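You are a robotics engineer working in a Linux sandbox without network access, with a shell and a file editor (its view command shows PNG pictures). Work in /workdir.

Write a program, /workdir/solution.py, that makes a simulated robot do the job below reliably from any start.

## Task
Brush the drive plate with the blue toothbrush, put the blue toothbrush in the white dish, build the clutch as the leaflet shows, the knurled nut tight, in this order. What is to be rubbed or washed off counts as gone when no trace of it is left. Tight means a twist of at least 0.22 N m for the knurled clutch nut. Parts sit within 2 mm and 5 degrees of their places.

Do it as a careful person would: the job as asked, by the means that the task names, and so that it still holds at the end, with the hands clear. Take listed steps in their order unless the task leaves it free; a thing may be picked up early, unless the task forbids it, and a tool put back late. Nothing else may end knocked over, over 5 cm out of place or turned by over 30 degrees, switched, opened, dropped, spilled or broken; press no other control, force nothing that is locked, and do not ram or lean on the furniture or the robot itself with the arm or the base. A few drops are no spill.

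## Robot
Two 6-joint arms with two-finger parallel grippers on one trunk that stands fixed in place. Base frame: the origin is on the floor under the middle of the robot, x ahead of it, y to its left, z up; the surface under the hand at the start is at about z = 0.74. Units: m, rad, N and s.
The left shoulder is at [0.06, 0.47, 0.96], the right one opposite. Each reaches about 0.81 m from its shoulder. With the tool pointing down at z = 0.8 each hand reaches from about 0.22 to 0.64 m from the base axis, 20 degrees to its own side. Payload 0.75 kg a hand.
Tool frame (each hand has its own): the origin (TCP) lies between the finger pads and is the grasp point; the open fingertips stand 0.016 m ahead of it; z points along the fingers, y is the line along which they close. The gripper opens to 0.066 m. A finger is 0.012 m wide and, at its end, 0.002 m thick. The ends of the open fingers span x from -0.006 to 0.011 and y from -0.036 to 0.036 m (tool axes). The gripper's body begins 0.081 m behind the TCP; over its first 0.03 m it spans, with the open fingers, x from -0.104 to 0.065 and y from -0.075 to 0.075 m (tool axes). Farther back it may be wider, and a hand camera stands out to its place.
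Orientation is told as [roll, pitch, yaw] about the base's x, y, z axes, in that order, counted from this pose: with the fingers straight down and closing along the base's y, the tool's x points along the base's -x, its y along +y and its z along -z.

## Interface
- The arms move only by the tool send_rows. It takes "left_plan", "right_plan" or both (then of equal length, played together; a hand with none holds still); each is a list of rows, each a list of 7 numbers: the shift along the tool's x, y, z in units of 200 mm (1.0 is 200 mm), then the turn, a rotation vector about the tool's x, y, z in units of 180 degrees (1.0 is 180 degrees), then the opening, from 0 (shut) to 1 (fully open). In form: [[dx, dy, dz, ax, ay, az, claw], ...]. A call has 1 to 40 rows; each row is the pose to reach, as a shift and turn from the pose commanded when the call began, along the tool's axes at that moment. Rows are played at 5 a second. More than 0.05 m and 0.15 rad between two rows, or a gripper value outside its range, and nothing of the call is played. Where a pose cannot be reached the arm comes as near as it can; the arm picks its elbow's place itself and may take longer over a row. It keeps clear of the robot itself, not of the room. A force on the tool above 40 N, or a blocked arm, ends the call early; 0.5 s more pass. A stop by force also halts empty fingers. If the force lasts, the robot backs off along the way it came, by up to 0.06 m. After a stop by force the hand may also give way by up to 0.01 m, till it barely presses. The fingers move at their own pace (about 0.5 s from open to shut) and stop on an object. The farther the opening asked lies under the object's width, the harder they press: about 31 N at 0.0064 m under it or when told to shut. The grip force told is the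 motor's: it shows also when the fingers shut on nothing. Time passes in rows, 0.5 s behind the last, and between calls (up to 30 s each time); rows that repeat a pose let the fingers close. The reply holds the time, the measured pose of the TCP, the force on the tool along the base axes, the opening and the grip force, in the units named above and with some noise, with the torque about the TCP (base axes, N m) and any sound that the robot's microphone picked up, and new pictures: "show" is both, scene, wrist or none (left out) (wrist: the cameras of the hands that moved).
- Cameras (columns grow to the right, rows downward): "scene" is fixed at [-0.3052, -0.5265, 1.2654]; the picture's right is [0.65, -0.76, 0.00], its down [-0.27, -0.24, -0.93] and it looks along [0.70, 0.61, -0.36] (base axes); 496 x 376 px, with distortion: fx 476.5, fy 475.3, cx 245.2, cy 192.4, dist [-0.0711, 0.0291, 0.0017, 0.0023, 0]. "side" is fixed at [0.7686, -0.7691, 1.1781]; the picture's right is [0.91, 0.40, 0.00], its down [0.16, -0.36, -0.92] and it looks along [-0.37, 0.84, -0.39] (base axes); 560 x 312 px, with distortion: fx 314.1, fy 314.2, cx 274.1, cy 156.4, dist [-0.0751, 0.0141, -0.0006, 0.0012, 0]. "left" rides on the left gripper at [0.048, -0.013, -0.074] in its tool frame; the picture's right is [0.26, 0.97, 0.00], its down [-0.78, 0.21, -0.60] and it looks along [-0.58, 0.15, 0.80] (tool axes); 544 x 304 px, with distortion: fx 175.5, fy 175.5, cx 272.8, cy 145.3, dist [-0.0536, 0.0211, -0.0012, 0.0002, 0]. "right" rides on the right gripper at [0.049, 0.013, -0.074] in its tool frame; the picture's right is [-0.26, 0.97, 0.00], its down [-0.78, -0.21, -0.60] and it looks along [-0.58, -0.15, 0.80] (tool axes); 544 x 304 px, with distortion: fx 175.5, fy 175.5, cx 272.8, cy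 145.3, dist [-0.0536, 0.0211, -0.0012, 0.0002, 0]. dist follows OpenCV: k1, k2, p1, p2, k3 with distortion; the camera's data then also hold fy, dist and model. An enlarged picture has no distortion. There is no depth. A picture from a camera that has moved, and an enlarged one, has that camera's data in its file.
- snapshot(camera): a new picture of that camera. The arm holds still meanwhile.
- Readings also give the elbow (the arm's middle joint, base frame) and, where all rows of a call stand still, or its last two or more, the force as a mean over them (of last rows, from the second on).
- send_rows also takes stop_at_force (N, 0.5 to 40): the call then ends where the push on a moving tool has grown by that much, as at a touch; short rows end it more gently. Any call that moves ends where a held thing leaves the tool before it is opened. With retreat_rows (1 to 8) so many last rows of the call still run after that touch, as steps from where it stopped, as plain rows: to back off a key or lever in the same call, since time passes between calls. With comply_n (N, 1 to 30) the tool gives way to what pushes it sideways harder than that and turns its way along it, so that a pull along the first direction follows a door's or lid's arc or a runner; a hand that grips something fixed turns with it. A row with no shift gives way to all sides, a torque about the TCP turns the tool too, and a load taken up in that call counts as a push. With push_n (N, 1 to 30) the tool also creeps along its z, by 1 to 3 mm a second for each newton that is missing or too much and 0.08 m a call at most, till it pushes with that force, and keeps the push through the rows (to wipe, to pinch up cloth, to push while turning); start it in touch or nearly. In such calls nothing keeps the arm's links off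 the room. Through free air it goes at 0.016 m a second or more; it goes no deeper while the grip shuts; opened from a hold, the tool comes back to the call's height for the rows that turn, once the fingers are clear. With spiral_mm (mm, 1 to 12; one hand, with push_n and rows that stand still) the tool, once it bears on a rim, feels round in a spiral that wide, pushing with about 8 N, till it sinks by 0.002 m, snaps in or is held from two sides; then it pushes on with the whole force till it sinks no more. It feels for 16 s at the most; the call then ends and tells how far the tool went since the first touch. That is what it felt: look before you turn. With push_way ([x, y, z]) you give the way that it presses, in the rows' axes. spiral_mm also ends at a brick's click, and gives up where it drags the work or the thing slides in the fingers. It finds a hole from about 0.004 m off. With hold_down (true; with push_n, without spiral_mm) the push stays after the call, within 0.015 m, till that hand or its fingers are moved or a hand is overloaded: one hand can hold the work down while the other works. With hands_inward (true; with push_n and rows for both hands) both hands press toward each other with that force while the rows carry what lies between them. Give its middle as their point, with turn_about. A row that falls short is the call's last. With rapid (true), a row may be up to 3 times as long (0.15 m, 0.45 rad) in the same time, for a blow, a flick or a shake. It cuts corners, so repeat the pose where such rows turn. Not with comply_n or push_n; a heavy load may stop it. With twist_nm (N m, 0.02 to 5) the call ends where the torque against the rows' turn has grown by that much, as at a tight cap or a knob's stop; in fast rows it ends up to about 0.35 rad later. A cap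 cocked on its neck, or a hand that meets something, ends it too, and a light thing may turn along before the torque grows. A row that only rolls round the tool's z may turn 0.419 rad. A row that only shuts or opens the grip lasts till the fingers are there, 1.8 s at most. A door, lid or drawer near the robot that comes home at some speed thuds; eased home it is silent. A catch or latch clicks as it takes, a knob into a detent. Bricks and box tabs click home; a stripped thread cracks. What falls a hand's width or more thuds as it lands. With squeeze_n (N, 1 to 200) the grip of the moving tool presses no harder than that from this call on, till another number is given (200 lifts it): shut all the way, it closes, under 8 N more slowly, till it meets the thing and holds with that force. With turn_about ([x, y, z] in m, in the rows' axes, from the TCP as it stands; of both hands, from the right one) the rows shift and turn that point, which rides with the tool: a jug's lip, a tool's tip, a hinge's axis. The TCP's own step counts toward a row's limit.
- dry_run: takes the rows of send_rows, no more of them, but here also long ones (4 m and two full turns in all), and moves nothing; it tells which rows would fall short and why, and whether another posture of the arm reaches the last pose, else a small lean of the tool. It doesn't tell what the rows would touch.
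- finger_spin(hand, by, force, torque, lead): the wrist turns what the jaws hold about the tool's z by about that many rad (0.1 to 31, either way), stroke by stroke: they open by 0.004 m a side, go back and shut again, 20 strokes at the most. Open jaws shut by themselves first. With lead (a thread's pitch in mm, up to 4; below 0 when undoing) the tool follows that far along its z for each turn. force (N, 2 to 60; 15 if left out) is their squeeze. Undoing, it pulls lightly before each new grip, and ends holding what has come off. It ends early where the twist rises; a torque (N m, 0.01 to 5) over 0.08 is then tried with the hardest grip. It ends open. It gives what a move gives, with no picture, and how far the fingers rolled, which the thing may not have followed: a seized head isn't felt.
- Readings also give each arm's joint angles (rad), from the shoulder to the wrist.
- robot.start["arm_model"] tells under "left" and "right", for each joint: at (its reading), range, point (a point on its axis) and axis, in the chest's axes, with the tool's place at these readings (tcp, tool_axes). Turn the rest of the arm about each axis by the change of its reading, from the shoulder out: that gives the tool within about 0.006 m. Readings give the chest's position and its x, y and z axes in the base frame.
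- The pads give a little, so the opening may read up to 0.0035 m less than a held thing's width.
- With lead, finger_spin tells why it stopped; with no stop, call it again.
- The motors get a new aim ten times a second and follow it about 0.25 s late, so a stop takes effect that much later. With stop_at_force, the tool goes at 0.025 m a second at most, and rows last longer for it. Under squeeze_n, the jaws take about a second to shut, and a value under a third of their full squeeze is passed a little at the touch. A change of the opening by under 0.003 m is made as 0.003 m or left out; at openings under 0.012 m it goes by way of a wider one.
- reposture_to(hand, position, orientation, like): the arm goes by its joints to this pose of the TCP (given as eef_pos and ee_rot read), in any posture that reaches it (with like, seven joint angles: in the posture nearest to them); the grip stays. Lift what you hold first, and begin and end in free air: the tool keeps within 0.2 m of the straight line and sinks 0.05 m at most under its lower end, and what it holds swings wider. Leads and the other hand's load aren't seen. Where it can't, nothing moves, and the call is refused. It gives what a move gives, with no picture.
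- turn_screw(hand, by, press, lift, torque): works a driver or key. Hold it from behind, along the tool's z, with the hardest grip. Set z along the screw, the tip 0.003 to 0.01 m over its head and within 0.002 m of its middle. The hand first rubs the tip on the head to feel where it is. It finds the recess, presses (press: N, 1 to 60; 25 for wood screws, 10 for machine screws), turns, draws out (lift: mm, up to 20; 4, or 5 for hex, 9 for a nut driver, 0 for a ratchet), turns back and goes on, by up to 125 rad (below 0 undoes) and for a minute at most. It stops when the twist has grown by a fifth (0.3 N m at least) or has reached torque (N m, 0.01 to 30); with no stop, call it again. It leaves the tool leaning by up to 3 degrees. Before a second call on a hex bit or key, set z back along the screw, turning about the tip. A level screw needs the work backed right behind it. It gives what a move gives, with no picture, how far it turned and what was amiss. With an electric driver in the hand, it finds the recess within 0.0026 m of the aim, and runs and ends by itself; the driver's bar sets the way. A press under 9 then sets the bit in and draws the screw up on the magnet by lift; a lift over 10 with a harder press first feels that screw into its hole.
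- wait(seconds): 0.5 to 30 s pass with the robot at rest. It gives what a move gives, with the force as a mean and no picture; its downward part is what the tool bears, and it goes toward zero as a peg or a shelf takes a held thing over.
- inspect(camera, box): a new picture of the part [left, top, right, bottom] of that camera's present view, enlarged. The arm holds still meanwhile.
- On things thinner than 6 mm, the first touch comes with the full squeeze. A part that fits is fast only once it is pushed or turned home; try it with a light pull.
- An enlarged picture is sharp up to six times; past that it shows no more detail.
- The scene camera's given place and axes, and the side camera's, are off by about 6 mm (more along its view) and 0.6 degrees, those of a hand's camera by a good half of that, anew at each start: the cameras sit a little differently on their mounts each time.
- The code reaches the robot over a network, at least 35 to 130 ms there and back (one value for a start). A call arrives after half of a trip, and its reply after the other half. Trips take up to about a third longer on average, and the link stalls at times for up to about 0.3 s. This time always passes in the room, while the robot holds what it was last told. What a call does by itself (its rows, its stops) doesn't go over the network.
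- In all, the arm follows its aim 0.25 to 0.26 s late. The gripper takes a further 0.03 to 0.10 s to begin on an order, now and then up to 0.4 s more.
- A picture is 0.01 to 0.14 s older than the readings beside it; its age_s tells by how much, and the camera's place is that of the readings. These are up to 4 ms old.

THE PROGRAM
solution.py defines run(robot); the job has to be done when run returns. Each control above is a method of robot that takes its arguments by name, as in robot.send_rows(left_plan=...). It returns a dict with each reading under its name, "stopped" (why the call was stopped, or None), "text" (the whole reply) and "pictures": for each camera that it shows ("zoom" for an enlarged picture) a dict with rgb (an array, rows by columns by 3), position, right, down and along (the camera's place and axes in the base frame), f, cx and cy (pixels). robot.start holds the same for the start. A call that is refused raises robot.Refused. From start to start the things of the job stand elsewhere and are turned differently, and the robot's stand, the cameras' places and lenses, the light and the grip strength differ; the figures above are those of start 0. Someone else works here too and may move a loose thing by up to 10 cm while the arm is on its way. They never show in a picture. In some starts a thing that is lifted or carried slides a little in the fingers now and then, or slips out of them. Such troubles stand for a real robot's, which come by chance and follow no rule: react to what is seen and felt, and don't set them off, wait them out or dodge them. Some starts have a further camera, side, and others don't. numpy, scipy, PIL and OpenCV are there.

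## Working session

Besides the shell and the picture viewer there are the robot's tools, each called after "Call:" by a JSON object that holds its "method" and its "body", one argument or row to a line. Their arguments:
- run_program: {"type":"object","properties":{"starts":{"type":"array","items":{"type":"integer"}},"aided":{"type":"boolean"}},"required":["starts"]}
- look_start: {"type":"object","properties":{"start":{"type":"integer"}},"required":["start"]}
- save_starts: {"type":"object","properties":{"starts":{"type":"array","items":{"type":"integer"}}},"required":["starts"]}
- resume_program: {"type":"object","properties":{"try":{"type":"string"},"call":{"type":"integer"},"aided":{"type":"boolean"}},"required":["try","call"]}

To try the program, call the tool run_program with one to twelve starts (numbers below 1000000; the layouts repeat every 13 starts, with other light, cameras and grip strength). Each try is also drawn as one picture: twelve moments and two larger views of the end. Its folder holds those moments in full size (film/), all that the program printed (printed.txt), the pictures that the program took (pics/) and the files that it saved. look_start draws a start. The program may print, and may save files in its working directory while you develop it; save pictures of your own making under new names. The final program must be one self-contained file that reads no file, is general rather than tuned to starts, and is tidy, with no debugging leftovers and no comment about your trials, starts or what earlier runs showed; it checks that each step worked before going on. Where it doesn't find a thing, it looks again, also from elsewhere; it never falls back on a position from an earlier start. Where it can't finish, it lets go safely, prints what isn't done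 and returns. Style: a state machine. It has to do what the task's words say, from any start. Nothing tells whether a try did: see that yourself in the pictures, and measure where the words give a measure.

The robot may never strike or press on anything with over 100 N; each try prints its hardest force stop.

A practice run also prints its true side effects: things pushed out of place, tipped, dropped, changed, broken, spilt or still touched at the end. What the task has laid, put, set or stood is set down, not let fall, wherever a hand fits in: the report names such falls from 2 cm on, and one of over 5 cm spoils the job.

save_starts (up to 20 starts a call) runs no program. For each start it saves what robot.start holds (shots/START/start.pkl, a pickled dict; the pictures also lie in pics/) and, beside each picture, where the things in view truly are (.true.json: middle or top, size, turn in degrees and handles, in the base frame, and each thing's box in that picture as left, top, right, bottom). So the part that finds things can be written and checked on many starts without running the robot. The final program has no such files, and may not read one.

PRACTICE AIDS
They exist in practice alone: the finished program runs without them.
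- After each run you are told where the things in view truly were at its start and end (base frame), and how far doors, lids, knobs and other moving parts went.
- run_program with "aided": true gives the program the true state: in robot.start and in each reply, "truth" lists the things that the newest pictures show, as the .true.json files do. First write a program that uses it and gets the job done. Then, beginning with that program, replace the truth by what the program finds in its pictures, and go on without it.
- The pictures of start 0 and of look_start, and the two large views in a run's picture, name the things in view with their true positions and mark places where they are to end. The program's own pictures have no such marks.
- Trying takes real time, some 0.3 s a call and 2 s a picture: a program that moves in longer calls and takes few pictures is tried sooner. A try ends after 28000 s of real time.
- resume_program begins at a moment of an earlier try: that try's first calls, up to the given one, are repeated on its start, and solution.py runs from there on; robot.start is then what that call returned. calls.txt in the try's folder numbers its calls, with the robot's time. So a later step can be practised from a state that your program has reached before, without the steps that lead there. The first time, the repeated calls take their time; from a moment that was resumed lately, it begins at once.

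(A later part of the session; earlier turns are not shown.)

```bash
cd /workdir && cat src/i_a_world.py src/i_b_chart.py src/l_team.py
```

```text
# ----------------------------------------------------------------------------- what lies where

class Thing:
    """Something on the table, where it was last seen."""

    def __init__(self, kind, T, level=TABLE):
        self.kind, self.T = kind, T
        self.level = level          # the height that it lies flat on, if that is known
        self.spot = None            # its place in the calibration, for as long as it stays put
        self.rest = None            # what it lies on, if not on the table
        self.known = False          # it has been seen from close by
        self.moves = 0              # how often it has been moved to a handier place
        self.fitted = False

    @property
    def middle(self):
        return move(self.T, UP * self.kind.height / 2)

    @property
    def points(self):
        return move(self.T, self.kind.points)

    @property
    def lying(self):
        """Whether it has fallen over."""
        return self.T[2, 2] < 0.7

    @property
    def landmark(self):
        return self.kind in LANDMARKS and self.level is not None and not self.fitted

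    def sits_in(self, seat):
        off = inv(seat) @ self.T
        return length(off[:2, 3]) < 2 * MM and abs(off[2, 3]) + 0.5 * self.kind.reach * tilt_of(off) < 2.3 * MM

    def spread(self, doubt, turn):
        """The covariance, in its own frame, of its pose if it may be this far off along the table."""
        rise, tilt = (0, 0) if self.level is not None else (max(doubt / 2, 2 * MM), max(10 * doubt, 2 * DEG))
        back = carry(pose(axes=self.T[:3, :3].T))
        return back @ scatter([doubt, doubt, rise], [tilt, tilt, turn]) @ back.T

    def postures(self, bearing, steepest=0.4):
        """The other ways in which the thing may lie at its place, with their levels."""
        upright = flat(*self.T[:3, 3], yaw_of(self.T))
        if self.kind is BRUSH:
            ways = [(T, TABLE) for T in (ON_BRISTLES, *FALLEN)] + [(np.eye(4), None)]
            x, y, _ = move(self.T, UP * 20 * MM)
            return [(flat(x, y, TABLE, yaw) @ T, level) for T, level in ways for yaw in spokes(2, yaw_of(self.T))]
        if self.kind is SPRING:
            on_side = pose((-SPRING.height / 2, 0, SPRING.radius), rot([0, np.pi / 2, 0]))
            return [(flat(*self.T[:3, 3], bearing + yaw) @ on_side, self.level)
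                    for yaw in np.arange(100, 270, 20) * DEG if not self.lying]
        leans = [polar(lean, spokes(round(1 + 23 * lean))) for lean in np.arange(0, steepest + 0.1, 0.2)]
        return [(upright @ pose(axes=rot(lean)), None) for lean in np.vstack(leans) if self.kind is not DISH]


AWKWARD = 8                 # the cost of a pose that is taken only for want of a better one


class World:
    """The things that are known, and the room that they leave."""

    CARRY = 45 * MM             # nothing travels lower than this over the table

    def __init__(self):
        self.things = []
        self.ground = np.zeros((0, 2))      # points where things were found, so that there is table

    def all(self, kind):
        return [thing for thing in self.things if thing.kind is kind]

    def one(self, kind):
        return self.all(kind)[0]

    def add(self, thing):
        """Enter a thing, and its rest unless that is known already."""
        if thing.rest:
            known = [rest for rest in self.all(thing.rest.kind) if length(rest.middle - thing.rest.middle) < 0.04]
            self.things += [] if known else [thing.rest]
            thing.rest = (known or [thing.rest])[0]
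        self.things.append(thing)

    def vacancy(self, kind, place):
        """How believable it is, from 0 to 1, that one more such thing lies at a place."""
        belief = 1.0
        for thing in self.things:
            if thing.kind is LEAFLET:
                belief *= (place - thing.T[:2, 3]) @ unit(thing.T[:2, 0]) < 0
            elif thing.kind is kind:
                belief *= length(place - thing.middle[:2]) > kind.radius + 8 * MM
            elif thing.kind is not DISC_REST and within(thing.points, place):
                belief = min(belief, 0.5)
        return belief

    def clearance(self, points, ignore=(), enough=20 * MM, floor=True):
        """How far the nearest of the points is from the robot's platform, any thing or, with floor, the table."""
        low, high = points.min(0), points.max(0)
        least = min(enough, low[2] - TABLE) if floor else enough
        if low[0] < PLATFORM[0] + least:
            least = min(least, np.max(points[:, ::2] - PLATFORM, 1).min())
        for thing in self.things:
            kind, place = thing.kind, thing.T[:3, 3]
            if thing not in ignore and length(place - place.clip(low, high)) < kind.reach + least:
                local = (points - place) @ thing.T[:3, :3]
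                near = local[np.all(np.abs(local - kind.box[0]) < kind.box[1] + max(least, 0.0), 1)]
                least = min(least, kind.shape.distance(near).min()) if len(near) else least
        return least

    def lift(self, points):
        """How much higher the points have to be to pass over everything."""
        lift = max(0.0, TABLE + self.CARRY - points[:, 2].min())
        while lift < 0.2 and self.clearance(points + UP * lift) < 20 * MM:
            lift += 8 * MM
        return lift

    def drop(self, thing):
        """Let a thing fall straight down, on whatever is under its rim."""
        thing.T, thing.known = flat(*thing.T[:3, 3], yaw_of(thing.T)), False
        rim = thing.kind.points[np.linalg.norm(thing.kind.points[:, :2], axis=1) > 0.9 * thing.kind.radius]
        rim = np.r_[rim, rim * [0.85, 0.85, 1]]
        while (room := self.clearance(move(thing.T, rim), [thing])) > 2 * MM:
            thing.T = shifted(thing.T, -UP * room)
        if thing.kind in (SPRING, NUT) and thing.T[2, 3] < TABLE + 3 * MM:
            thing.T[2, 3] = thing.level = TABLE

    def crowding(self, T, width, thing):
        """How tight a pose is for the hand that is at a thing; infinite if it does not fit.
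        At a disc, the fingertips come right down on what lies below."""
        points = move(T, finger_points(width)) + UP * (4 if thing.kind in DISCS else 0.5) * MM
        fingers = self.clearance(points, [thing], 4 * MM)
        room = self.clearance(move(T, BODY)) if fingers > 0 else 0.0
        if room < 1 * MM:
            return np.inf
        return 2 * (1 - fingers / (4 * MM)) ** 2 + 2 * (1 - room / (20 * MM)) ** 2 + AWKWARD * (room < 6 * MM)

    def free_spots(self, thing, shoulders, prop=None):
        """Places with room for a thing, the best for arms with these shoulders first.
        With a prop, they are those at which the thing overlaps its rim."""
        taken = np.vstack([other.points[:, :2] for other in self.things if other not in (thing, prop)])
        outline = outline_of(self.ground)
        spots = np.mgrid[0.2:0.8:0.01, -0.6:0.7:0.01].reshape(2, -1).T
        if prop:
            spots = (prop.middle + polar(95 * MM, spokes(48)))[:, :2]
        spots = spots[[cv2.pointPolygonTest(outline, tuple(spot.tolist()), False) > 0 for spot in spots]]
        room = cKDTree(taken).query(spots)[0] - thing.kind.radius
        far = np.max([np.linalg.norm(spots - shoulder[:2], axis=1) for shoulder in shoulders], 0)
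        cost = 4 * (1 - room / 0.035).clip(0) ** 2 + ((far - 0.5) / 0.1).clip(0) ** 2
        chosen = []
        for index in np.argsort(cost):
            if room[index] > 4 * MM and all(length(spots[index] - spot[:2]) > 0.025 for spot in chosen):
                chosen.append(np.r_[spots[index], TABLE])
            if len(chosen) == 6:
                break
        return chosen


def outline_of(points):
    return cv2.convexHull(points[:, :2].astype(np.float32))


def within(points, place):
    """Whether a place lies within the outline of some points, seen from above."""
    return cv2.pointPolygonTest(outline_of(points), tuple(place[:2].tolist()), False) > 0


# ----------------------------------------------------------------------------- finding things

def ramp(value, low, high):
    return np.clip((value - low) / (high - low), 0, 1).astype(np.float32)


class Chart:
    """The table from above, put together from pictures as it looks at one height."""

    CELL = 1.5 * MM
    GRID = np.stack(np.meshgrid(np.arange(0.15, 0.88, CELL), np.arange(-0.55, 0.8, CELL), indexing="ij"), -1)

    def __init__(self, shots, height):
        ground = np.dstack([self.GRID, np.full(self.GRID.shape[:2], TABLE + height)])
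        total, weight = np.zeros(ground.shape), np.zeros(ground.shape[:2])
        for hand, view in shots:
            points = move(inv(hand.camera(view)), ground)
            pixels = view.pixels(points)
            seen = view.open_at(pixels) & (points[..., 2] > 0.05)
            colour = np.log(view.sample(pixels, view.rgb).astype(np.float32) + 6)
            if not seen.any():
                continue
            share = seen * (0.3 / np.linalg.norm(points, axis=2)) ** 4
            total = total + (colour - np.median(colour[share > 0.2 * share.max()], 0)) * share[..., None]
            weight = weight + share
        image = (total / (weight[..., None] + 1e-9)).astype(np.float32)
        red, green, blue = np.moveaxis(image, 2, 0)
        self.white = ramp(image.min(2), 0.25, 0.45)
        self.slate = ramp(blue - red, 0.15, 0.4)
        self.blue = ramp(blue - green, 0.25, 0.5)
        self.green = ramp(green - np.maximum(red, blue), 0.1, 0.35)
        self.orange = ramp(red - blue, 0.35, 0.65)
        slope = (cv2.Sobel(image, cv2.CV_32F, 0, 1) + 1j * cv2.Sobel(image, cv2.CV_32F, 1, 0)) / 8
        whole = cv2.erode((weight > 0).astype(np.uint8), np.ones((3, 3)))
        self.edges = whole * np.sum(slope ** 2, 2) / (np.sum(np.abs(slope) ** 2, 2) + 0.05 ** 2)

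    def window(self, reach):
        """The places round a cell, in mm and as complex numbers."""
        ticks = np.arange(-int(reach * MM / self.CELL), int(reach * MM / self.CELL) + 1) * self.CELL / MM
        return ticks[:, None] + 1j * ticks

    @staticmethod
    def mean(layer, weights):
        return cv2.filter2D(layer.astype(np.float32), -1, weights.astype(np.float32), borderType=cv2.BORDER_CONSTANT)

    def rim(self, radius, width=1.5):
        """How much of a circle of this radius (mm) round each cell is an edge."""
        at = self.window(radius + 3 * width)
        band = np.exp(-0.5 * ((np.abs(at) - radius) / width) ** 2)
        band = band / band.sum() * np.exp(2j * np.angle(at))
        return (self.mean(self.edges.real, band.real) + self.mean(self.edges.imag, band.imag)).clip(0)

    def ring(self, layer, inner, outer):
        radius = np.abs(self.window(outer))
        inside = (radius >= inner) & (radius <= outer)
        return self.mean(layer, inside / inside.sum())

    def box(self, layer, half, border, yaw):
        """By how much more a box shows of a colour than its border does."""
        at = self.window(np.hypot(*half) + 2 * border) * np.exp(-1j * yaw)
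        beyond = np.maximum(np.abs(at.real) - half[0], np.abs(at.imag) - half[1])
        inside, round_it = beyond < 0, (beyond > 3) & (beyond < 3 + border)
        return self.mean(layer, inside / inside.sum() - round_it / round_it.sum())

    def foot(self, yaw):
        """How well the lower edge of the white leaflet runs through each cell."""
        at = self.window(240) * np.exp(-1j * yaw)
        strip = (np.abs(at.real) < 12) & (np.abs(at.imag) < 210)
        return self.mean(self.white, 2 * strip * np.sign(at.real) / strip.sum())

    def likeness(self, kind, yaw):
        """How much each cell looks like the middle of such a thing, from 0 to 1."""
        if kind is JIG:
            return 1.5 * self.ring(self.slate, 50, 80) - 2 * self.ring(np.maximum(self.slate, self.white), 110, 130)
        if kind is PLATE:
            return np.maximum(self.rim(56.85) - self.rim(48), 1.5 * self.rim(40, 9))
        if kind in DISCS:
            lining = self.ring(self.orange, 34, 46)
            return (np.sqrt(self.rim(49.7) * self.rim(30.5)) - self.rim(40)) * (
                lining if kind is FRICTION else 1 - lining)
        if kind is COVER:
            return np.sqrt(self.rim(46.5) * (self.rim(20.6) + self.rim(14.2)) / 2) - self.rim(35)
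        if kind is NUT:
            brass = self.ring(self.orange, 9, 15) - self.ring(self.orange, 23, 29)
            return np.sqrt(self.rim(17.5) * self.rim(6.2)) + 0.3 * brass - self.rim(26)
        if kind is SPRING:
            return self.ring(self.green, 0, 7) - 2 * self.ring(self.green, 18, 26)
        if kind is BRUSH:
            return self.box(self.blue, (93, 6), 9, yaw)
        return self.box(self.white, (116, 46), 15, yaw) if kind is DISH else self.foot(yaw)

    def candidates(self, kind):
        """The likely places of such things, as (likeness, place, yaw)."""
        yaws = {BRUSH: np.arange(-90, 90, 4), DISH: np.arange(-90, 90, 6), LEAFLET: np.arange(-24, 25, 2)}
        yaws = np.array(yaws.get(kind, [0])) * DEG
        maps = np.array([self.likeness(kind, yaw) for yaw in yaws])
        best, found = maps.max(0), []
        while len(found) < 24 and best.max() > 0.1:
            cell = np.unravel_index(np.argmax(best), best.shape)
            found.append((float(best[cell]), self.GRID[cell], yaws[np.argmax(maps[:, cell[0], cell[1]])]))
            best[np.linalg.norm(self.GRID - self.GRID[cell], axis=2) < kind.radius + 8 * MM] = 0
        return found

    def rest_under(self, place):
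        """The wooden rest whose crossbar shows in the bore of a disc, if there is one."""
        at = (self.GRID - place) @ [1, 1j] / MM
        wood, at = self.orange[np.abs(at) < 23], at[np.abs(at) < 23]
        yaws = np.arange(0, 180, 2) * DEG
        bars = [np.abs((at * np.exp(-1j * yaw)).real) < 10 for yaw in yaws]
        contrast = [wood[bar].mean() - wood[~bar].mean() for bar in bars]
        return Thing(DISC_REST, flat(*place, TABLE, yaws[np.argmax(contrast)])) if max(contrast) > 0.15 else None

    def things(self, kind, world):
        """The things of a kind that the chart shows and the world does not hold, the likeliest first."""
        found = [(likeness * world.vacancy(kind, place), place, yaw) for likeness, place, yaw in self.candidates(kind)]
        things = []
        for likeness, place, yaw in sorted(found, key=lambda item: -item[0]):
            if likeness > STOCK[kind][1]:
                rest = self.rest_under(place) if kind in DISCS else None
                level = TABLE + (REST if rest else 0)
                lean = pose(axes=rot([0, 25 * DEG * (kind is LEAFLET), 0]))
                things.append(Thing(kind, flat(*place, level, yaw) @ lean, level))
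                things[-1].rest = rest
        return things


# What is to be found, the plainest first: the height of the chart that shows it, and its least likeness.
STOCK = {JIG: (16 * MM, 0.4), LEAFLET: (4 * MM, 0.5), DISH: (16 * MM, 0.55), BRUSH: (16 * MM, 0.3),
         FRICTION: (16 * MM, 0.22), STEEL: (16 * MM, 0.25), COVER: (4 * MM, 0.25), PLATE: (4 * MM, 0.2),
         NUT: (16 * MM, 0.25), SPRING: (16 * MM, 0.3)}


def other_disc(view, kind, T):
    """Whether a disc at this pose in the camera has the colour of the other kind: linings are brown, steel is grey."""
    pixels = view.pixels(move(T, polar(40 * MM, spokes(48), 3 * MM)))
    red, _, blue = view.sample(pixels[None], view.rgb)[0][view.open_at(pixels)].T + 6.0
    brown = np.median(np.log(red / blue)) if len(red) else 0.7
    return brown < 0.6 if kind is FRICTION else brown > 0.8


def brush_colours(view, T, fallen):
    """Whether a toothbrush at this pose in the camera has a blue handle, and a head that shows
    its blue back or, if it has fallen over, its tufts."""
    def along(start, end, z):
        pixels = view.pixels(move(T, np.linspace((start, 0, z), (end, 0, z), 30) * MM))
        colours = view.sample(pixels[None], view.rgb)[0][view.open_at(pixels)] + 6.0
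        if len(colours) < 8:
            return True, False
        blue = np.mean(colours[:, 2] > 1.45 * colours[:, 0]) > 0.4
        return blue, not blue and np.median(np.abs(np.diff(np.log(colours[:, 0])))) > 0.04

    return along(-80, 20, 21)[0] and (along(54, 86, 9)[1] if fallen else along(54, 86, 19)[0])


def browning(view, T):
    """How much browner than the table each sixteenth of the drive plate's face is; nan where hidden."""
    angles = spokes(128, FIRST_SECTOR + np.pi / 128)[:, None]

    def tint(points):
        pixels = view.pixels(move(T, points))
        colour = view.sample(pixels, view.rgb).astype(float)
        hidden = PLATE.shape.hides(points.reshape(-1, 3) + UP * 3 * MM, inv(T)[:3, 3], 2 * MM)
        in_hole = np.linalg.norm(points[:, :, None, :2] - HOLES[:, :2], axis=3).min(2) < 8.5 * MM
        shown = view.open_at(pixels) & (colour.max(2) < 248) & ~hidden.reshape(in_hole.shape) & ~in_hole
        return np.ma.array(np.log((colour[..., 0] + 3) / (colour[..., 2] + 3)), mask=~shown)

    face = tint(polar(np.arange(28, 54, 2) * MM, angles, FACE)).reshape(16, -1)
    table = np.ma.median(tint(polar(np.arange(68, 84, 2) * MM, angles)))
    return np.where(face.count(1) > 20, np.ma.filled(np.ma.median(face, 1) - table, np.nan), np.nan)


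FIRST_SECTOR = -4 * DEG
CLEAN = 0.185               # bare steel is no browner than this


# ----------------------------------------------------------------------------- both hands

ROWS = (0.33, 0.5, 0.67)
SCANS = {"left": [(x, y) for y, way in ((0.56, 1), (0.27, -1), (-0.02, 1)) for x in ROWS[::way]],
         "right": [(x, y) for y, way in ((-0.33, 1), (-0.04, -1)) for x in ROWS[::way]]}
FIELD = np.array([[0.11, 0.2, 0], [0.11, -0.2, 0], [-0.11, 0.17, 0], [-0.11, -0.17, 0]])


class Team:
    """Both hands, of which one at a time is out over the table, and their search for things."""

    def __init__(self, robot):
        self.world = World()
        self.planner = Planner(self.world)
        self.left, self.right = self.hands = [Hand(robot, name, self.world) for name in ("left", "right")]
        self.out = self.right

    def use(self, hand):
        if self.out is not hand:
            self.out.park()
            self.out = hand
        return hand

    def scan(self, hand, places=None, shift=(0, 0)):
        """Pictures from high over some places, or else over the hand's whole side of the table."""
        self.use(hand)
        points = [np.r_[np.add(place[:2], shift), TABLE] for place in (SCANS[hand.name] if places is None else places)]
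        return [(hand, hand.picture(point + FIELD)) for point in points
                if hand.view(point, 0.34, -0.8 * hand.bearing(point), 0.15)]

    def take_stock(self, shots):
        """Enter what the pictures show of the things that are still missing; True if none is left."""
        charts = {height: Chart(shots, height) for height in {height for height, _ in STOCK.values()}}
        for kind, (height, _) in STOCK.items():
            missing = kind.count - len(self.world.all(kind))
            for thing in charts[height].things(kind, self.world)[:missing] if missing else []:
                self.world.add(thing)
        self.world.ground = np.vstack([thing.points[:, :2] for thing in self.world.things if thing.kind is not LEAFLET])
        return all(len(self.world.all(kind)) == kind.count for kind in STOCK)

    def guesses(self, kind, shots, near):
        """The things of a kind that pictures may show: those lying flat, then those fallen near a place."""
        for height in {STOCK[kind][0], 4 * MM}:
            for thing in Chart(shots, height).things(kind, self.world)[:2]:
                thing.level = None if kind is BRUSH else thing.level
                yield thing
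        for hand, view in shots if near is not None and kind in LANDMARKS else []:
            yield from hand.hunt(view, kind, near)

    def search(self, kind, hand, near=None):
        """Look for a thing round a place, and then all over the table."""
        other = self.right if hand is self.left else self.left
        rounds = [] if near is None else [(hand, [near], near), (hand, near + polar(0.12, spokes(4)), near)]
        for scanner, places, middle in rounds + [(hand, None, None), (other, None, None)]:
            for thing in self.guesses(kind, self.scan(scanner, places), middle):
                self.world.add(thing)
                if scanner.recognise(thing):
                    return thing
                self.world.things.remove(thing)
        raise Mishap(f"no {kind.name} is to be found")

    def loose(self, kind):
        """The things of a kind that are not on the jig; they are sought if none is known."""
        things = [thing for thing in self.world.all(kind) if not thing.fitted]
        return things or [self.search(kind, self.out)]

    def find(self, hand, thing):
        """The thing as seen from close by, or the one that is found in its stead."""
        sides = [(0, 0)] if thing.level else [(0, 0), (0.9, 0.3), (-0.9, 0.2)]
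        if any(self.use(hand).recognise(thing, *side) for side in sides):
            return thing
        self.world.things.remove(thing)
        try:
            return self.search(thing.kind, hand, thing.middle)
        except Mishap:
            self.world.things.append(thing)
            raise

    def align(self, by_left, by_right):
        """Make both arms agree on a point that they have seen."""
        ways = [np.cross(UP, by_left - hand.chain.shoulder)[:2] * sign for hand, sign in zip(self.hands, (1, -1))]
        angles = np.linalg.solve(np.column_stack(ways), (by_right - by_left)[:2])
        if np.abs(angles).max() > 8 * DEG:
            raise Mishap("the arms do not agree on where the drive plate lies")
        turn, _ = [hand.calibration.swing(angle) for hand, angle in zip(self.hands, angles)]
        for thing in self.world.things:
            thing.T = turn @ thing.T

    def shift(self, thing, user, onward, limit=np.inf):
        """Move a part to where its user can work with it; False if that would cost more than the limit."""
        plans = {hand: self.planner.shift(hand, thing, user, onward, limit) for hand in self.hands if not hand.held}
        hand = min(plans, key=lambda hand: plans[hand][2])
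        if plans[hand][2] >= limit:
            if limit == np.inf:
                raise Mishap(f"the {thing.kind.name} is out of reach")
            return False
        if tilt_of(plans[hand][1]) > LEAN / 2:
            self.find(hand, self.world.one(PLATE))
        thing = self.find(hand, thing)
        grip, place, cost = self.planner.shift(hand, thing, user, onward)
        if cost < np.inf:
            self.take(hand, thing, grip)
            hand.set_down(place)
            thing.moves += 1
        return True

    def take(self, hand, thing, grip):
        self.planner.failed.append(thing.T @ grip.T)
        self.use(hand).take(thing, grip)
        self.planner.failed.pop()

    def put_down(self, hand):
        """Stand the held thing on a free part of the table."""
        spots = self.world.free_spots(hand.held, [hand.chain.shoulder])
        for spot in spots:
            place = self.planner.place_for(hand, [flat(*(spot + UP * MM), yaw) for yaw in HEADINGS], 30 * MM)
            if place is not None:
                return self.use(hand).set_down(shifted(place, -UP * MM))
        raise Mishap(f"there is no room for the {hand.held.kind.name}")
```

```bash
cd /workdir && cat src/j_plan.py src/e_view.py
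```

```text
# ----------------------------------------------------------------------------- grips

class Grip:
    """A way to hold a part: the tool's pose in the part's frame, and the openings for it."""

    def __init__(self, T, width, gap, cost=0.0, slack=1 * MM, flush=False):
        self.T, self.width, self.opening = T, width, min(width + 2 * gap, OPENING)
        self.cost = cost
        self.slack = slack          # by how much its height may be off
        self.flush = flush          # the fingertips stand on what the part lies on


def pinch(middle, heading, tilt, low):
    """The tool's pose that has the pads' middle line at a point, and their ends at height low."""
    pad = finger_corners(0.0, 1)[[0, 1, 5, 4]] @ leaning(0, tilt).T
    pad[:, 2] += (lift := low - pad[:, 2].min())
    across = [a[0] + (b[0] - a[0]) * (middle[2] - a[2]) / (b[2] - a[2])
              for a, b in zip(pad, np.roll(pad, -1, 0)) if (a[2] - middle[2]) * (b[2] - middle[2]) < 0]
    return flat(middle[0], middle[1], 0, heading) @ pose((-np.mean(across), 0, lift), leaning(0, tilt))


TILTS = np.array([0, 10, 18, 25, 30, 35, 40, 45, 50]) * DEG
HEADINGS = spokes(24)

# For the round parts: width, room beside each finger, slack, and the choices of the fingertips'
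# height, the height of the hold and their cost.
ROUND_GRIPS = {PLATE: (28.4, 9, 3, [(18, 28, 0)]), COVER: (40, 9, 1.5, [(5, 9, 0)]),
               NUT: (35, 9, 1.5, [(3.5, 9, 0)]), SPRING: (10.4, 8, 1.8, [(11, 17, 0), (15, 19, 1)])}
# For the discs: the inner and outer radius of the wall, at the tabs or teeth and between them.
WALL_GRIPS = {FRICTION: [(30.8, 54.45), (30.8, 49.45)], STEEL: [(26.65, 50), (30.35, 50)]}


def grips_for(thing):
    """All the ways to take a thing as it lies, the best first."""
    if thing.lying and thing.kind is SPRING:
        hold = move(thing.T, UP * 15 * MM) - UP * SPRING.radius
        ground = inv(thing.T) @ flat(*hold, np.arctan2(thing.T[1, 2], thing.T[0, 2]) + np.pi)
        return [Grip(ground @ pinch((0, 0, SPRING.radius), 0, tilt, 1.5 * MM), 10.4 * MM, 8 * MM)
                for tilt in np.arange(35, 60, 5) * DEG]
    if thing.lying and thing.kind is BRUSH:
        head = move(thing.T, BRUSH_HEAD) * [1, 1, 0]
        ground = inv(thing.T) @ flat(*head[:2], TABLE, yaw_of(thing.T))
        return [Grip(ground @ pinch(UP * 7 * MM, heading, tilt, 0), 13 * MM, 8 * MM, flush=True)
                for tilt in TILTS[:5:2] for heading in spokes(2)]
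    return usual_grips(thing.kind)


@cache
def usual_grips(kind):
    if kind is BRUSH:
        grips = [Grip(pinch(BRUSH_HOLD, heading, tilt, 11 * MM), 12 * MM, 10 * MM, tilt ** 2 + 2 * heading, 1.3 * MM)
                 for tilt in TILTS[:6] for heading in spokes(2)]
    elif kind in DISCS:
        grips = wall_grips(kind)
    else:
        width, gap, slack, holds = ROUND_GRIPS[kind]
        grips = [Grip(pinch((0, 0, hold * MM), heading, tilt, low * MM), width * MM, gap * MM,
                      cost + 2 * tilt ** 2, slack * MM)
                 for low, hold, cost in holds for tilt in TILTS for heading in HEADINGS]
    return sorted(grips, key=lambda grip: grip.cost)


def wall_grips(kind):
    """A disc is too wide for the hand, so it is taken by its wall: one finger goes into its bore.
    The hold is sure only where the fingertips reach below the disc or stand square on the ground.
    At a tooth, only a well slanted finger keeps clear of the jig's stud."""
    below = max(1.2 * MM, 4 * MM - kind.height)
    for index, angle in enumerate(spokes(2 * round(2 * np.pi / kind.shape.period))):
        inner, outer = np.array(WALL_GRIPS[kind][index % 2]) * MM
        middle = polar((inner + outer) / 2, angle, kind.height / 2)
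        for heading, tilt in product((angle + np.pi / 2, angle - np.pi / 2), TILTS):
            cost = 3 * (index % 2) + 2 * tilt ** 2 + 1.5 * (inner < 28 * MM and tilt < 33 * DEG)
            yield Grip(pinch(middle, heading, tilt, -below), outer - inner, 5.5 * MM, cost)
            yield Grip(pinch(middle, heading, tilt, 0), outer - inner, 5.5 * MM,
                       cost + 4 + AWKWARD * min(2.0, tilt / TILTS[1]), flush=True)


BRUSH_HOLD = np.array([67, 0, 17.5]) * MM       # over the bristles, so that they settle flat on the work
BRUSH_HEAD, BRUSH_TAIL = np.array([[70, 0, 13], [-95, 0, 22]]) * MM
BRISTLES = np.array([67, 0, 5.3]) * MM
SCRUBBING = pose(axes=rot([0, -3.2 * DEG, 0])) @ pose(-BRISTLES)    # the brush, from the middle of the bristles
BRISTLE_RIM = np.array([(x, y, 0) for x in (-22, -11, 0, 11, 22) for y in (-6, 6)]) * MM
# The choices for a brush stroke: its radius on the plate, its angle off the wanted one, half its
# length, and the brush's turn from the arm's direction.
STROKES = np.array(list(product((34, 38, 42, 47, 52), (0, -12, 12, -24, 24), (16, 12, 9),
                                range(-135, 136, 15)))) * [MM, DEG, MM, DEG]


def righting_path(grasp):
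    """The tool's poses that lay a fallen toothbrush on its bristles, with its head at the origin.
    From its side it is rolled. From its back it is stood on its tail, just past the upright,
    and swivels in the fingers as they sink."""
    if abs(grasp[2, 1]) > 0.7:
        axes = rot([0, -4 * DEG, 0]) @ rot([-54 * DEG * np.sign(grasp[1, 2]), 0, 0])
        return np.array([pose(UP * 15 * MM, axes) @ pose(-BRUSH_HEAD) @ grasp])
    pitches = np.linspace(82, 8, 25) * DEG
    poses = [pose((-0.175, 0, 0), rot([0, -pitch, 0])) @ pose(-BRUSH_TAIL) for pitch in pitches]
    axes = (poses[0] @ grasp)[:3, :3]
    tilt = np.arctan2(-axes[0, 2], -axes[2, 2])
    return np.array([pose(move(T, BRUSH_HEAD) - UP * 5 * MM * np.sin(pitch), rot([0, -tilt * max(0, 1 - pitch / 1.25), 0]) @ axes)
                     @ pose(-move(inv(grasp), BRUSH_HEAD)) for T, pitch in zip(poses, pitches)])


class Planner:
    """Chooses grips, places and strokes that the arms can reach and that leave room for the hand."""

    def __init__(self, world):
        self.world = world
        self.failed = []            # poses of the tool at which a taking went wrong

    def cost(self, arm, T, width, rise, thing):
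        """The cost of a pose of the tool that is come down on from a height. A stretched arm lands less surely."""
        cost = arm.strain(T)
        if cost < np.inf:
            cost += 0.3 * arm.strain(shifted(T, UP * rise)) + max(0.0, (arm.chain.stretch(T) - 0.545) / 0.025) ** 2
        if cost < np.inf:
            cost += self.world.crowding(T, width, thing)
        return cost

    def taking(self, arm, thing, grip):
        T = thing.T @ grip.T
        cost = grip.cost + self.cost(arm, T, grip.opening, 30 * MM, thing)
        if cost < np.inf and thing.kind in DISCS:
            tips = np.r_[finger_points(grip.opening, 12 * MM), finger_points(grip.width, 12 * MM)]
            room = self.world.clearance(move(T, tips) + UP * 2.5 * MM * grip.flush, [thing], 3 * MM)
            cost += (2 - room / (1.5 * MM)) ** 2 if room > 0.5 * MM else np.inf
        return cost + sum(2 for other in self.failed if length(step_of(inv(T) @ other) / ALIKE) < 1)

    def taking_later(self, arm, thing):
        """The least cost of taking a thing once the clutch stands on the jig."""
        self.world.things.append(Thing(CLUTCH, self.world.one(JIG).T))
        cost = self.best(arm, thing, lambda grip: (0.0, None))[2]
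        self.world.things.pop()
        return cost

    def placing(self, arm, thing, places, rise=30 * MM):
        """A function that tells for a grip on the thing the least cost of the places, and that place."""
        @cache
        def cost(numbers, width):
            return self.cost(arm, np.reshape(numbers, (4, 4)), width + 5 * MM, rise, thing)

        return cache(lambda grip: min(((cost(tuple((place @ grip.T).round(5).ravel()), grip.width), place)
                                       for place in places), key=lambda option: option[0], default=(np.inf, None)))

    def best(self, arm, thing, placing, limit=np.inf):
        """The best grip on a thing for placing it, the place, and their cost, if that is below the limit."""
        best = None, None, np.inf
        for grip in grips_for(thing):
            if grip.cost >= limit:
                break
            if grip.cost + arm.strain(thing.T @ grip.T) < limit and grip.cost + placing(grip)[0] < limit:
                cost = self.taking(arm, thing, grip) + placing(grip)[0]
                if cost < limit:
                    best, limit = (grip, placing(grip)[1], cost), cost
        return best

    def place_for(self, hand, places, rise):
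        """The best of the places for the thing as it lies in the hand; None if none will do."""
        costs = [self.cost(hand, place @ hand.grasp, hand.width + 5 * MM, rise, hand.held) for place in places]
        return places[int(np.argmin(costs))] if min(costs, default=np.inf) < np.inf else None

    def stands(self, thing, shoulders):
        """The poses in which a thing may be put by. A disc may also lean on the drive plate's rim,
        which leaves room for the fingertips beneath it."""
        stands = [flat(*spot) for spot in self.world.free_spots(thing, shoulders)]
        for plate in self.world.all(PLATE) if thing.kind in DISCS else []:
            for spot in self.world.free_spots(thing, shoulders, plate):
                stands.append(pose(spot + UP * 50 * MM * LEAN, rot(unit(np.cross(plate.middle - spot, UP)) * LEAN)))
        return stands

    def shift(self, hand, thing, user, onward, limit=np.inf):
        """The grip and the place with which a hand best puts a part ready for its user, and their cost.
        onward(part, limit) tells the cost of the work that is to follow."""
        best, period = (None, None, np.inf), thing.kind.shape.period or HEADINGS[1]
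        least = self.best(hand, thing, lambda grip: (0.0, None), limit)[2]
        for stand, first in product(self.stands(thing, [hand.chain.shoulder, user.chain.shoulder]),
                                    np.arange(0, period - 0.01, max(HEADINGS[1], period / 12))):
            if least >= limit:
                break
            places = [stand @ flat(0, 0, 0, yaw) for yaw in spokes(round(2 * np.pi / period), first)]
            self.world.things.remove(thing)
            later = onward(Thing(thing.kind, places[0]), limit - least)
            self.world.things.append(thing)
            if later < limit - least:
                placing = self.placing(hand, thing, [shifted(place, UP * MM) for place in places])
                grip, place, cost = self.best(hand, thing, placing, limit - later)
                if grip:
                    best, limit = (grip, shifted(place, -UP * MM), later + cost), later + cost - 0.1
        return best

    def coaxing(self, hand, disc):
        """The grip, in the jig's frame, whose inner finger stands on the hub within the high side
        of a hanging disc, and draws that side over the hub's edge as it closes; None if there is none."""
        jig = self.world.one(JIG).T
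        T, options = inv(jig) @ disc.T, []
        high = -T[:2, 3] - 40 * MM * T[:2, 2]
        for aside, side, tilt in product(np.array([0, -15, 15, -30, 30]) * DEG, (1, -1), TILTS):
            angle = np.arctan2(high[1], high[0]) + aside
            start = (WALL_GRIPS[disc.kind][0][0] - 3.5) * MM + T[:3, 3] @ polar(1, angle)
            pull, low = min(32 * MM - start, 16 * MM), HUB_TOP + 0.8 * MM
            grip = Grip(pinch(polar(start + pull + 15 * MM, angle, low + MM), angle + side * np.pi / 2, tilt, low),
                        30 * MM, pull, flush=True)
            options.append((self.cost(hand, jig @ grip.T, grip.opening, 30 * MM, disc) + 6 * aside ** 2 + tilt ** 2, grip))
        cost, grip = min(options, key=lambda option: option[0])
        return grip if cost < np.inf else None

    def righting(self, hand, brush, grasp):
        """The cost of laying a fallen toothbrush on its bristles, and the best place for its head."""
        path = righting_path(grasp)[::-3]
        body = np.vstack([move(T, np.r_[BODY, WRIST]) for T in path])
        strip = np.mgrid[-185:32:12, -6:7:12, 4:5].reshape(3, -1).T * MM
        best, ground = (np.inf, None), outline_of(self.world.ground)
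        for x, y, yaw in product(np.arange(0.2, 0.75, 0.02), np.arange(-0.6, 0.3, 0.02), HEADINGS):
            place, cost = flat(x, y, TABLE, yaw), 0.0
            if (min(cv2.pointPolygonTest(ground, end[:2], True) for end in move(place, strip[[0, -1]])) < -25 * MM
                    or any((cost := max(cost, hand.strain(place @ T, 2.3))) >= best[0] for T in path)):
                continue
            room = min(self.world.clearance(move(place, strip), [brush], floor=False),
                       self.world.clearance(move(place, body), [brush]))
            if room > 6 * MM:
                best = min(best, (cost + (20 * MM - room) / (4 * MM), place), key=lambda option: option[0])
        return best

    def rubbing(self, hand, plate, grasp):
        """The cost of a brush stroke on each eighth of the plate's place, from the arm's far side on."""
        home = hand.bearing(plate.middle) - yaw_of(plate.T)
        return np.array([self.stroke(hand, plate, home + angle, grasp)[2] for angle in spokes(8, np.pi / 8)])

    def stroke(self, hand, plate, angle, grasp):
        """The tool's pose in the middle of a brush stroke near an angle on the plate, half its length,
        and its cost. Strokes swing about the shoulder, whose lag then tells how hard the bristles bear."""
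        radius, off, half, aside = STROKES.T
        middle = move(plate.T, polar(radius, angle + off, FACE))
        home = np.arctan2(*(middle - hand.chain.shoulder).T[1::-1])
        way = polar(half, home + np.pi / 2)
        points = np.r_[finger_points(14 * MM), move(inv(grasp), BRUSH.points)]

        def from_hub(points):
            """How far from the plate's axis points that ride with the bristles come, in each stroke."""
            passed = ((middle - plate.middle)[:, None] + way[:, None] * [[-1], [0], [1]]) @ [[1], [1j], [0]]
            return np.abs(passed + np.exp(1j * (home + aside))[:, None, None] * (points @ [1, 1j, 0]))

        riding, swept = move(SCRUBBING @ grasp, points), from_hub(BRISTLE_RIM)
        costs = (off / 0.3) ** 2 + (16 * MM - half) / (10 * MM) + (swept.max((1, 2)) - 54 * MM).clip(0) / (12 * MM)
        costs[swept.min((1, 2)) < 20.5 * MM] = np.inf
        costs[from_hub(riding[riding[:, 2] < PLATE.height]).min((1, 2)) < 18 * MM] = np.inf
        ignore, best = [plate] + self.world.all(BRUSH), (None, 0.0, AWKWARD)
        for k in np.argsort(costs):
            if costs[k] >= best[2]:
                break
            T = flat(*middle[k], home[k] + aside[k]) @ SCRUBBING @ grasp
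            cost = costs[k] + hand.strain(T)
            if cost < best[2]:
                passed = np.vstack([move(T, points) + side * way[k] for side in (-1, 1)] + [move(T, BODY)])
                if self.world.clearance(passed + UP * 5 * MM, ignore) > 8 * MM:
                    best = T, half[k], cost
        return best

    def turns(self, hand, nut):
        """The grip on the nut that allows the longest turns, and the yaws from and to which it turns."""
        home, options = hand.bearing(nut.middle), []
        for tilt in TILTS:
            grasp, ends = pinch((0, 0, 9 * MM), 0, tilt, 3.5 * MM), []
            for way in (5 * DEG, -5 * DEG):
                yaw = home
                while abs(yaw - home) < 2.3 and self.cost(hand, flat(*nut.T[:3, 3], yaw + way) @ grasp,
                                                          NUT_OPENING, 10 * MM, nut) < 6:
                    yaw += way
                ends.append(yaw)
            options.append((ends[0] - ends[1] - tilt, grasp, *ends))
        return max(options, key=lambda option: option[0])[1:]


ALIKE = np.repeat([10 * MM, 0.3], 3)        # poses that differ by less count as the same
NUT_OPENING = 46 * MM
LEAN = 4.3 * DEG            # of a disc that lies on the drive plate's rim

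# ----------------------------------------------------------------------------- pictures

class View:
    """An enlarged (pinhole) picture. Poses of things are given in its camera's frame."""

    def __init__(self, picture):
        self.rgb = picture["rgb"]
        self.f, self.centre = picture["f"], np.array([picture["cx"], picture["cy"]])
        axes = np.column_stack([picture["right"], picture["down"], picture["along"]])
        self.told = pose(picture["position"], Rotation.from_matrix(axes).as_matrix())
        self.size = np.array(self.rgb.shape[1::-1])
        self.smooth = cv2.GaussianBlur(np.sqrt(self.rgb.astype(np.float32) + 4) * 8, (0, 0), 0.7)
        self.free = np.ones(self.rgb.shape[:2], np.uint8)
        self._slopes = {}

    def pixels(self, points):
        return self.centre + self.f * points[..., :2] / np.maximum(points[..., 2:], 1e-4)

    def rays(self, pixels):
        pixels = np.asarray(pixels, float)
        return np.concatenate([(pixels - self.centre) / self.f, np.ones_like(pixels[..., :1])], -1)

    def open_at(self, pixels, border=3):
        inside = np.all((pixels > border) & (pixels < self.size - 1 - border), -1)
        index = np.clip(np.round(pixels), 0, self.size - 1).astype(int)
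        return inside & (self.free[index[..., 1], index[..., 0]] > 0)

    def sample(self, pixels, image=None):
        pixels = pixels.astype(np.float32)
        return cv2.remap(self.smooth if image is None else image, pixels[..., 0], pixels[..., 1],
                         cv2.INTER_LINEAR, borderMode=cv2.BORDER_REPLICATE)

    def outline(self, shape, T, others=()):
        """The visible edge points of a shape: points, pixels, normals, weights, plain sides."""
        points, tangents, weight, plain = shape.edges(inv(T)[:3, 3])
        points, tangents = move(T, points), tangents @ T[:3, :3].T
        pixels = self.pixels(points)
        along = self.pixels(points + 1e-4 * tangents) - pixels
        seen = np.linalg.norm(along, axis=1) * points[:, 2] / (self.f * 1e-4)
        weight = weight * self.open_at(pixels) * np.minimum(1, 1.5 * seen) * (points[:, 2] > 0.02)
        for other, place in others:
            back = inv(place)
            weight = weight * ~other.hides(move(back, points), back[:3, 3], 0.4 * MM)
        return points, pixels, unit(along)[:, ::-1] * [-1, 1], weight, plain

    def edges_across(self, pixels, normals, plain, reach):
        """Offsets along the normals at which the picture has an edge, and their strengths."""
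        offsets = np.arange(-reach - 6.5, reach + 6.6, 0.5)
        tangents = normals[:, ::-1] * [1, -1]
        line = pixels[:, None] + offsets[:, None] * normals[:, None]
        profile = sum(self.sample(line + side * tangents[:, None]) for side in (-2, -1, 0, 1, 2)) / 5
        slope = np.linalg.norm(profile[:, 3:] - profile[:, :-3], axis=2) / 1.5
        before, here, after = slope[:, 10:-12], slope[:, 11:-11], slope[:, 12:-10]
        peak = (here > before) & (here >= after)
        fine = 0.25 * (before - after) / np.minimum(before - 2 * here + after, -1e-6)
        mean = cv2.blur(slope, (7, 1))
        beside = np.where(plain[:, None] > 0, mean[:, 19:-3], mean[:, 3:-19]) * np.abs(plain[:, None])
        return (offsets[12:-13] + 0.25 + np.clip(fine, -0.3, 0.3),
                peak * here ** 2 / (here ** 2 + EDGE_SLOPE ** 2 + (5 * beside) ** 2))

    def slopes(self, blur):
        """For each of eight directions, how strongly an edge runs across it near each pixel."""
        if blur not in self._slopes:
            image = cv2.GaussianBlur(self.smooth, (0, 0), 0.7)
            gx, gy = (cv2.Sobel(image, cv2.CV_32F, *d) / 8 for d in ((1, 0), (0, 1)))
            total = np.sum(gx * gx + gy * gy, 2)
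            maps = []
            for angle in np.arange(8) * np.pi / 8:
                across = np.sum((gx * np.cos(angle) + gy * np.sin(angle)) ** 2, 2)
                strength = (2 * across - total).clip(0) / (total + EDGE_SLOPE ** 2)
                strength = np.where(self.free > 0, strength, 0.15).astype(np.float32)
                maps.append(cv2.GaussianBlur(strength, (0, 0), blur)
                            - 0.6 * cv2.GaussianBlur(strength, (0, 0), 4 * blur + 4))
            self._slopes[blur] = np.pad(maps, ((0, 0), (BORDER, BORDER), (BORDER, BORDER)))
        return self._slopes[blur]

    def match(self, shape, T, reach, others=(), blur=1.0, step=1):
        """The best score of the shape's outline within reach pixels, and the pose there."""
        _, pixels, normals, weight, _ = self.outline(shape, T, others)
        use = np.flatnonzero(weight > 0)[::step]
        if len(use) < 6:
            return -1.0, T
        reach, maps, score = min(int(reach), BORDER), self.slopes(blur), 0.0
        bins = np.round(np.arctan2(normals[:, 1], normals[:, 0]) * 8 / np.pi).astype(int) % 8
        for (u, v), k, w in zip(np.round(pixels[use]).astype(int) + BORDER, bins[use], weight[use].tolist()):
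            score += w * maps[k, v - reach:v + reach + 1:step, u - reach:u + reach + 1:step]
        v, u = np.unravel_index(np.argmax(score), score.shape)
        middle = np.average(pixels[use], 0, weight[use])
        old, new = unit(self.rays(middle)), unit(self.rays(middle + [u * step - reach, v * step - reach]))
        return float(score[v, u] * step / weight.sum()), pose(axes=rot(np.cross(old, new))) @ T


EDGE_SLOPE = 3.0
BORDER = 160                # the farthest that an outline is sought, in pixels


class Fit:
    """A fitted pose, with the share of the outline found and the information it carries."""

    def __init__(self, T, share, count, information):
        self.T, self.share, self.count, self.information = T, share, count, information


def refine(shape, T, sights, spread, reach=6.0, anchor=None):
    """Fit the pose T of a shape to its edges in one or more pictures.

    sights: (view, pose of T's frame in that camera, [(hiding shape, pose in T's frame)]).
    spread: how far the pose may lie from the anchor, along and about the shape's own axes.
    """
    anchor = T if anchor is None else anchor
    prior = np.diag(1 / np.square(spread)) if np.ndim(spread) == 1 else np.linalg.inv(spread)
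    widths = [w for w in (reach / 2, reach / 3) if w > 1.6] + [1.6, 1.0, 0.7]
    share = count = 0.0
    information = np.zeros((6, 6))
    for width in widths:
        found = []
        for view, frame, others in sights:
            placed = frame @ T
            points, pixels, normals, weight, plain = view.outline(
                shape, placed, [(s, frame @ P) for s, P in others])
            use = weight > 0
            if not use.any():
                continue
            points, normals = points[use], normals[use]
            push = np.c_[normals, -np.sum(normals * points[:, :2], 1) / points[:, 2]]
            push = (push * view.f / points[:, 2:]) @ placed[:3, :3]
            jacobian = np.c_[push, np.cross(move(inv(placed), points), push)]
            found.append((jacobian, weight[use],
                          *view.edges_across(pixels[use], normals, plain[use], np.ceil(2.5 * width))))
        if not found:
            return Fit(T, 0.0, 0.0, information)
        jacobian, weight, offsets, strength = (np.concatenate(part) for part in zip(*found))
        step, away = np.zeros(6), step_of(inv(anchor) @ T)
        for _ in range(6):
            miss = offsets - (jacobian @ step)[:, None]
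            belief = strength * np.exp(-0.5 * (miss / width) ** 2)
            total = belief.sum(1)
            trust = weight * total / (total + 0.15) / (2 * width) ** 2
            target = np.sum(belief * offsets, 1) / (total + 1e-9)
            information = jacobian.T @ (jacobian * trust[:, None])
            step = np.linalg.solve(information + prior, jacobian.T @ (trust * target) - prior @ away)
        T = T @ nudge(step)
        near = np.max(strength * (np.abs(miss) < 1.0), 1) > 0.3
        count = float(weight @ near)
        share = count / weight.sum()
    return Fit(T, share, count, information)


def locate(view, shape, T, spread, others=()):
    """Seek a shape round the pose T, as far as the covariance `spread` allows, and fit it."""
    doubt = np.sqrt(np.diag(spread))
    reach = min(110, 3 + 3 * doubt[:2].max() * view.f / T[2, 3])
    span = min(3 * doubt[5], shape.period / 2)
    # The outline grows and shrinks with its depth, so it is tried at depths two pixels apart.
    deeper = spread[:3, :3] @ T[2, :3]
    depth = np.sqrt(deeper @ T[2, :3])
    stride = 2 * T[2, 3] ** 2 / (view.f * np.linalg.norm(shape.rows[:, :2], axis=1).mean())
    count = min(4, int(2 * depth / stride))
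    starts = [T @ pose(k * stride * deeper / depth ** 2) for k in range(-count, count + 1)]

    def turned(P, span, step):
        turns = np.linspace(-span, span, 1 + 2 * int(np.ceil(span / step - 0.5))) if span > step / 2 else [0.0]
        return [P @ flat(0, 0, 0, turn) for turn in turns]

    def unturned(P):
        return P @ flat(0, 0, 0, -yaw_of(inv(T) @ P))

    def best(poses, reach):
        return max((view.match(shape, P, reach, others, 1.2) for P in poses), key=lambda found: found[0])[1]

    def fitted(P):
        anchor = T @ flat(0, 0, 0, yaw_of(inv(T) @ P) if span > 10 * DEG else 0)
        return refine(shape, P, [(view, np.eye(4), others)], spread, 6, anchor)

    found = best([P for start in starts for P in turned(start, span, max(span / 4, 4 * DEG))], reach)
    if span <= 10 * DEG:
        return fitted(found)
    fit = fitted(best(turned(unturned(found), span, 2.5 * DEG), 5))
    again = fitted(best(turned(fit.T, min(2 * span, shape.period / 2, 30 * DEG), 1.5 * DEG), 1))
    fit = max(fit, again, key=lambda fit: fit.share)
    twins = [fitted(fit.T @ flat(0, 0, 0, turn)) for turn in shape.twins if abs(wrap(turn)) < span]
    return max([fit] + twins, key=lambda fit: fit.share)
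```

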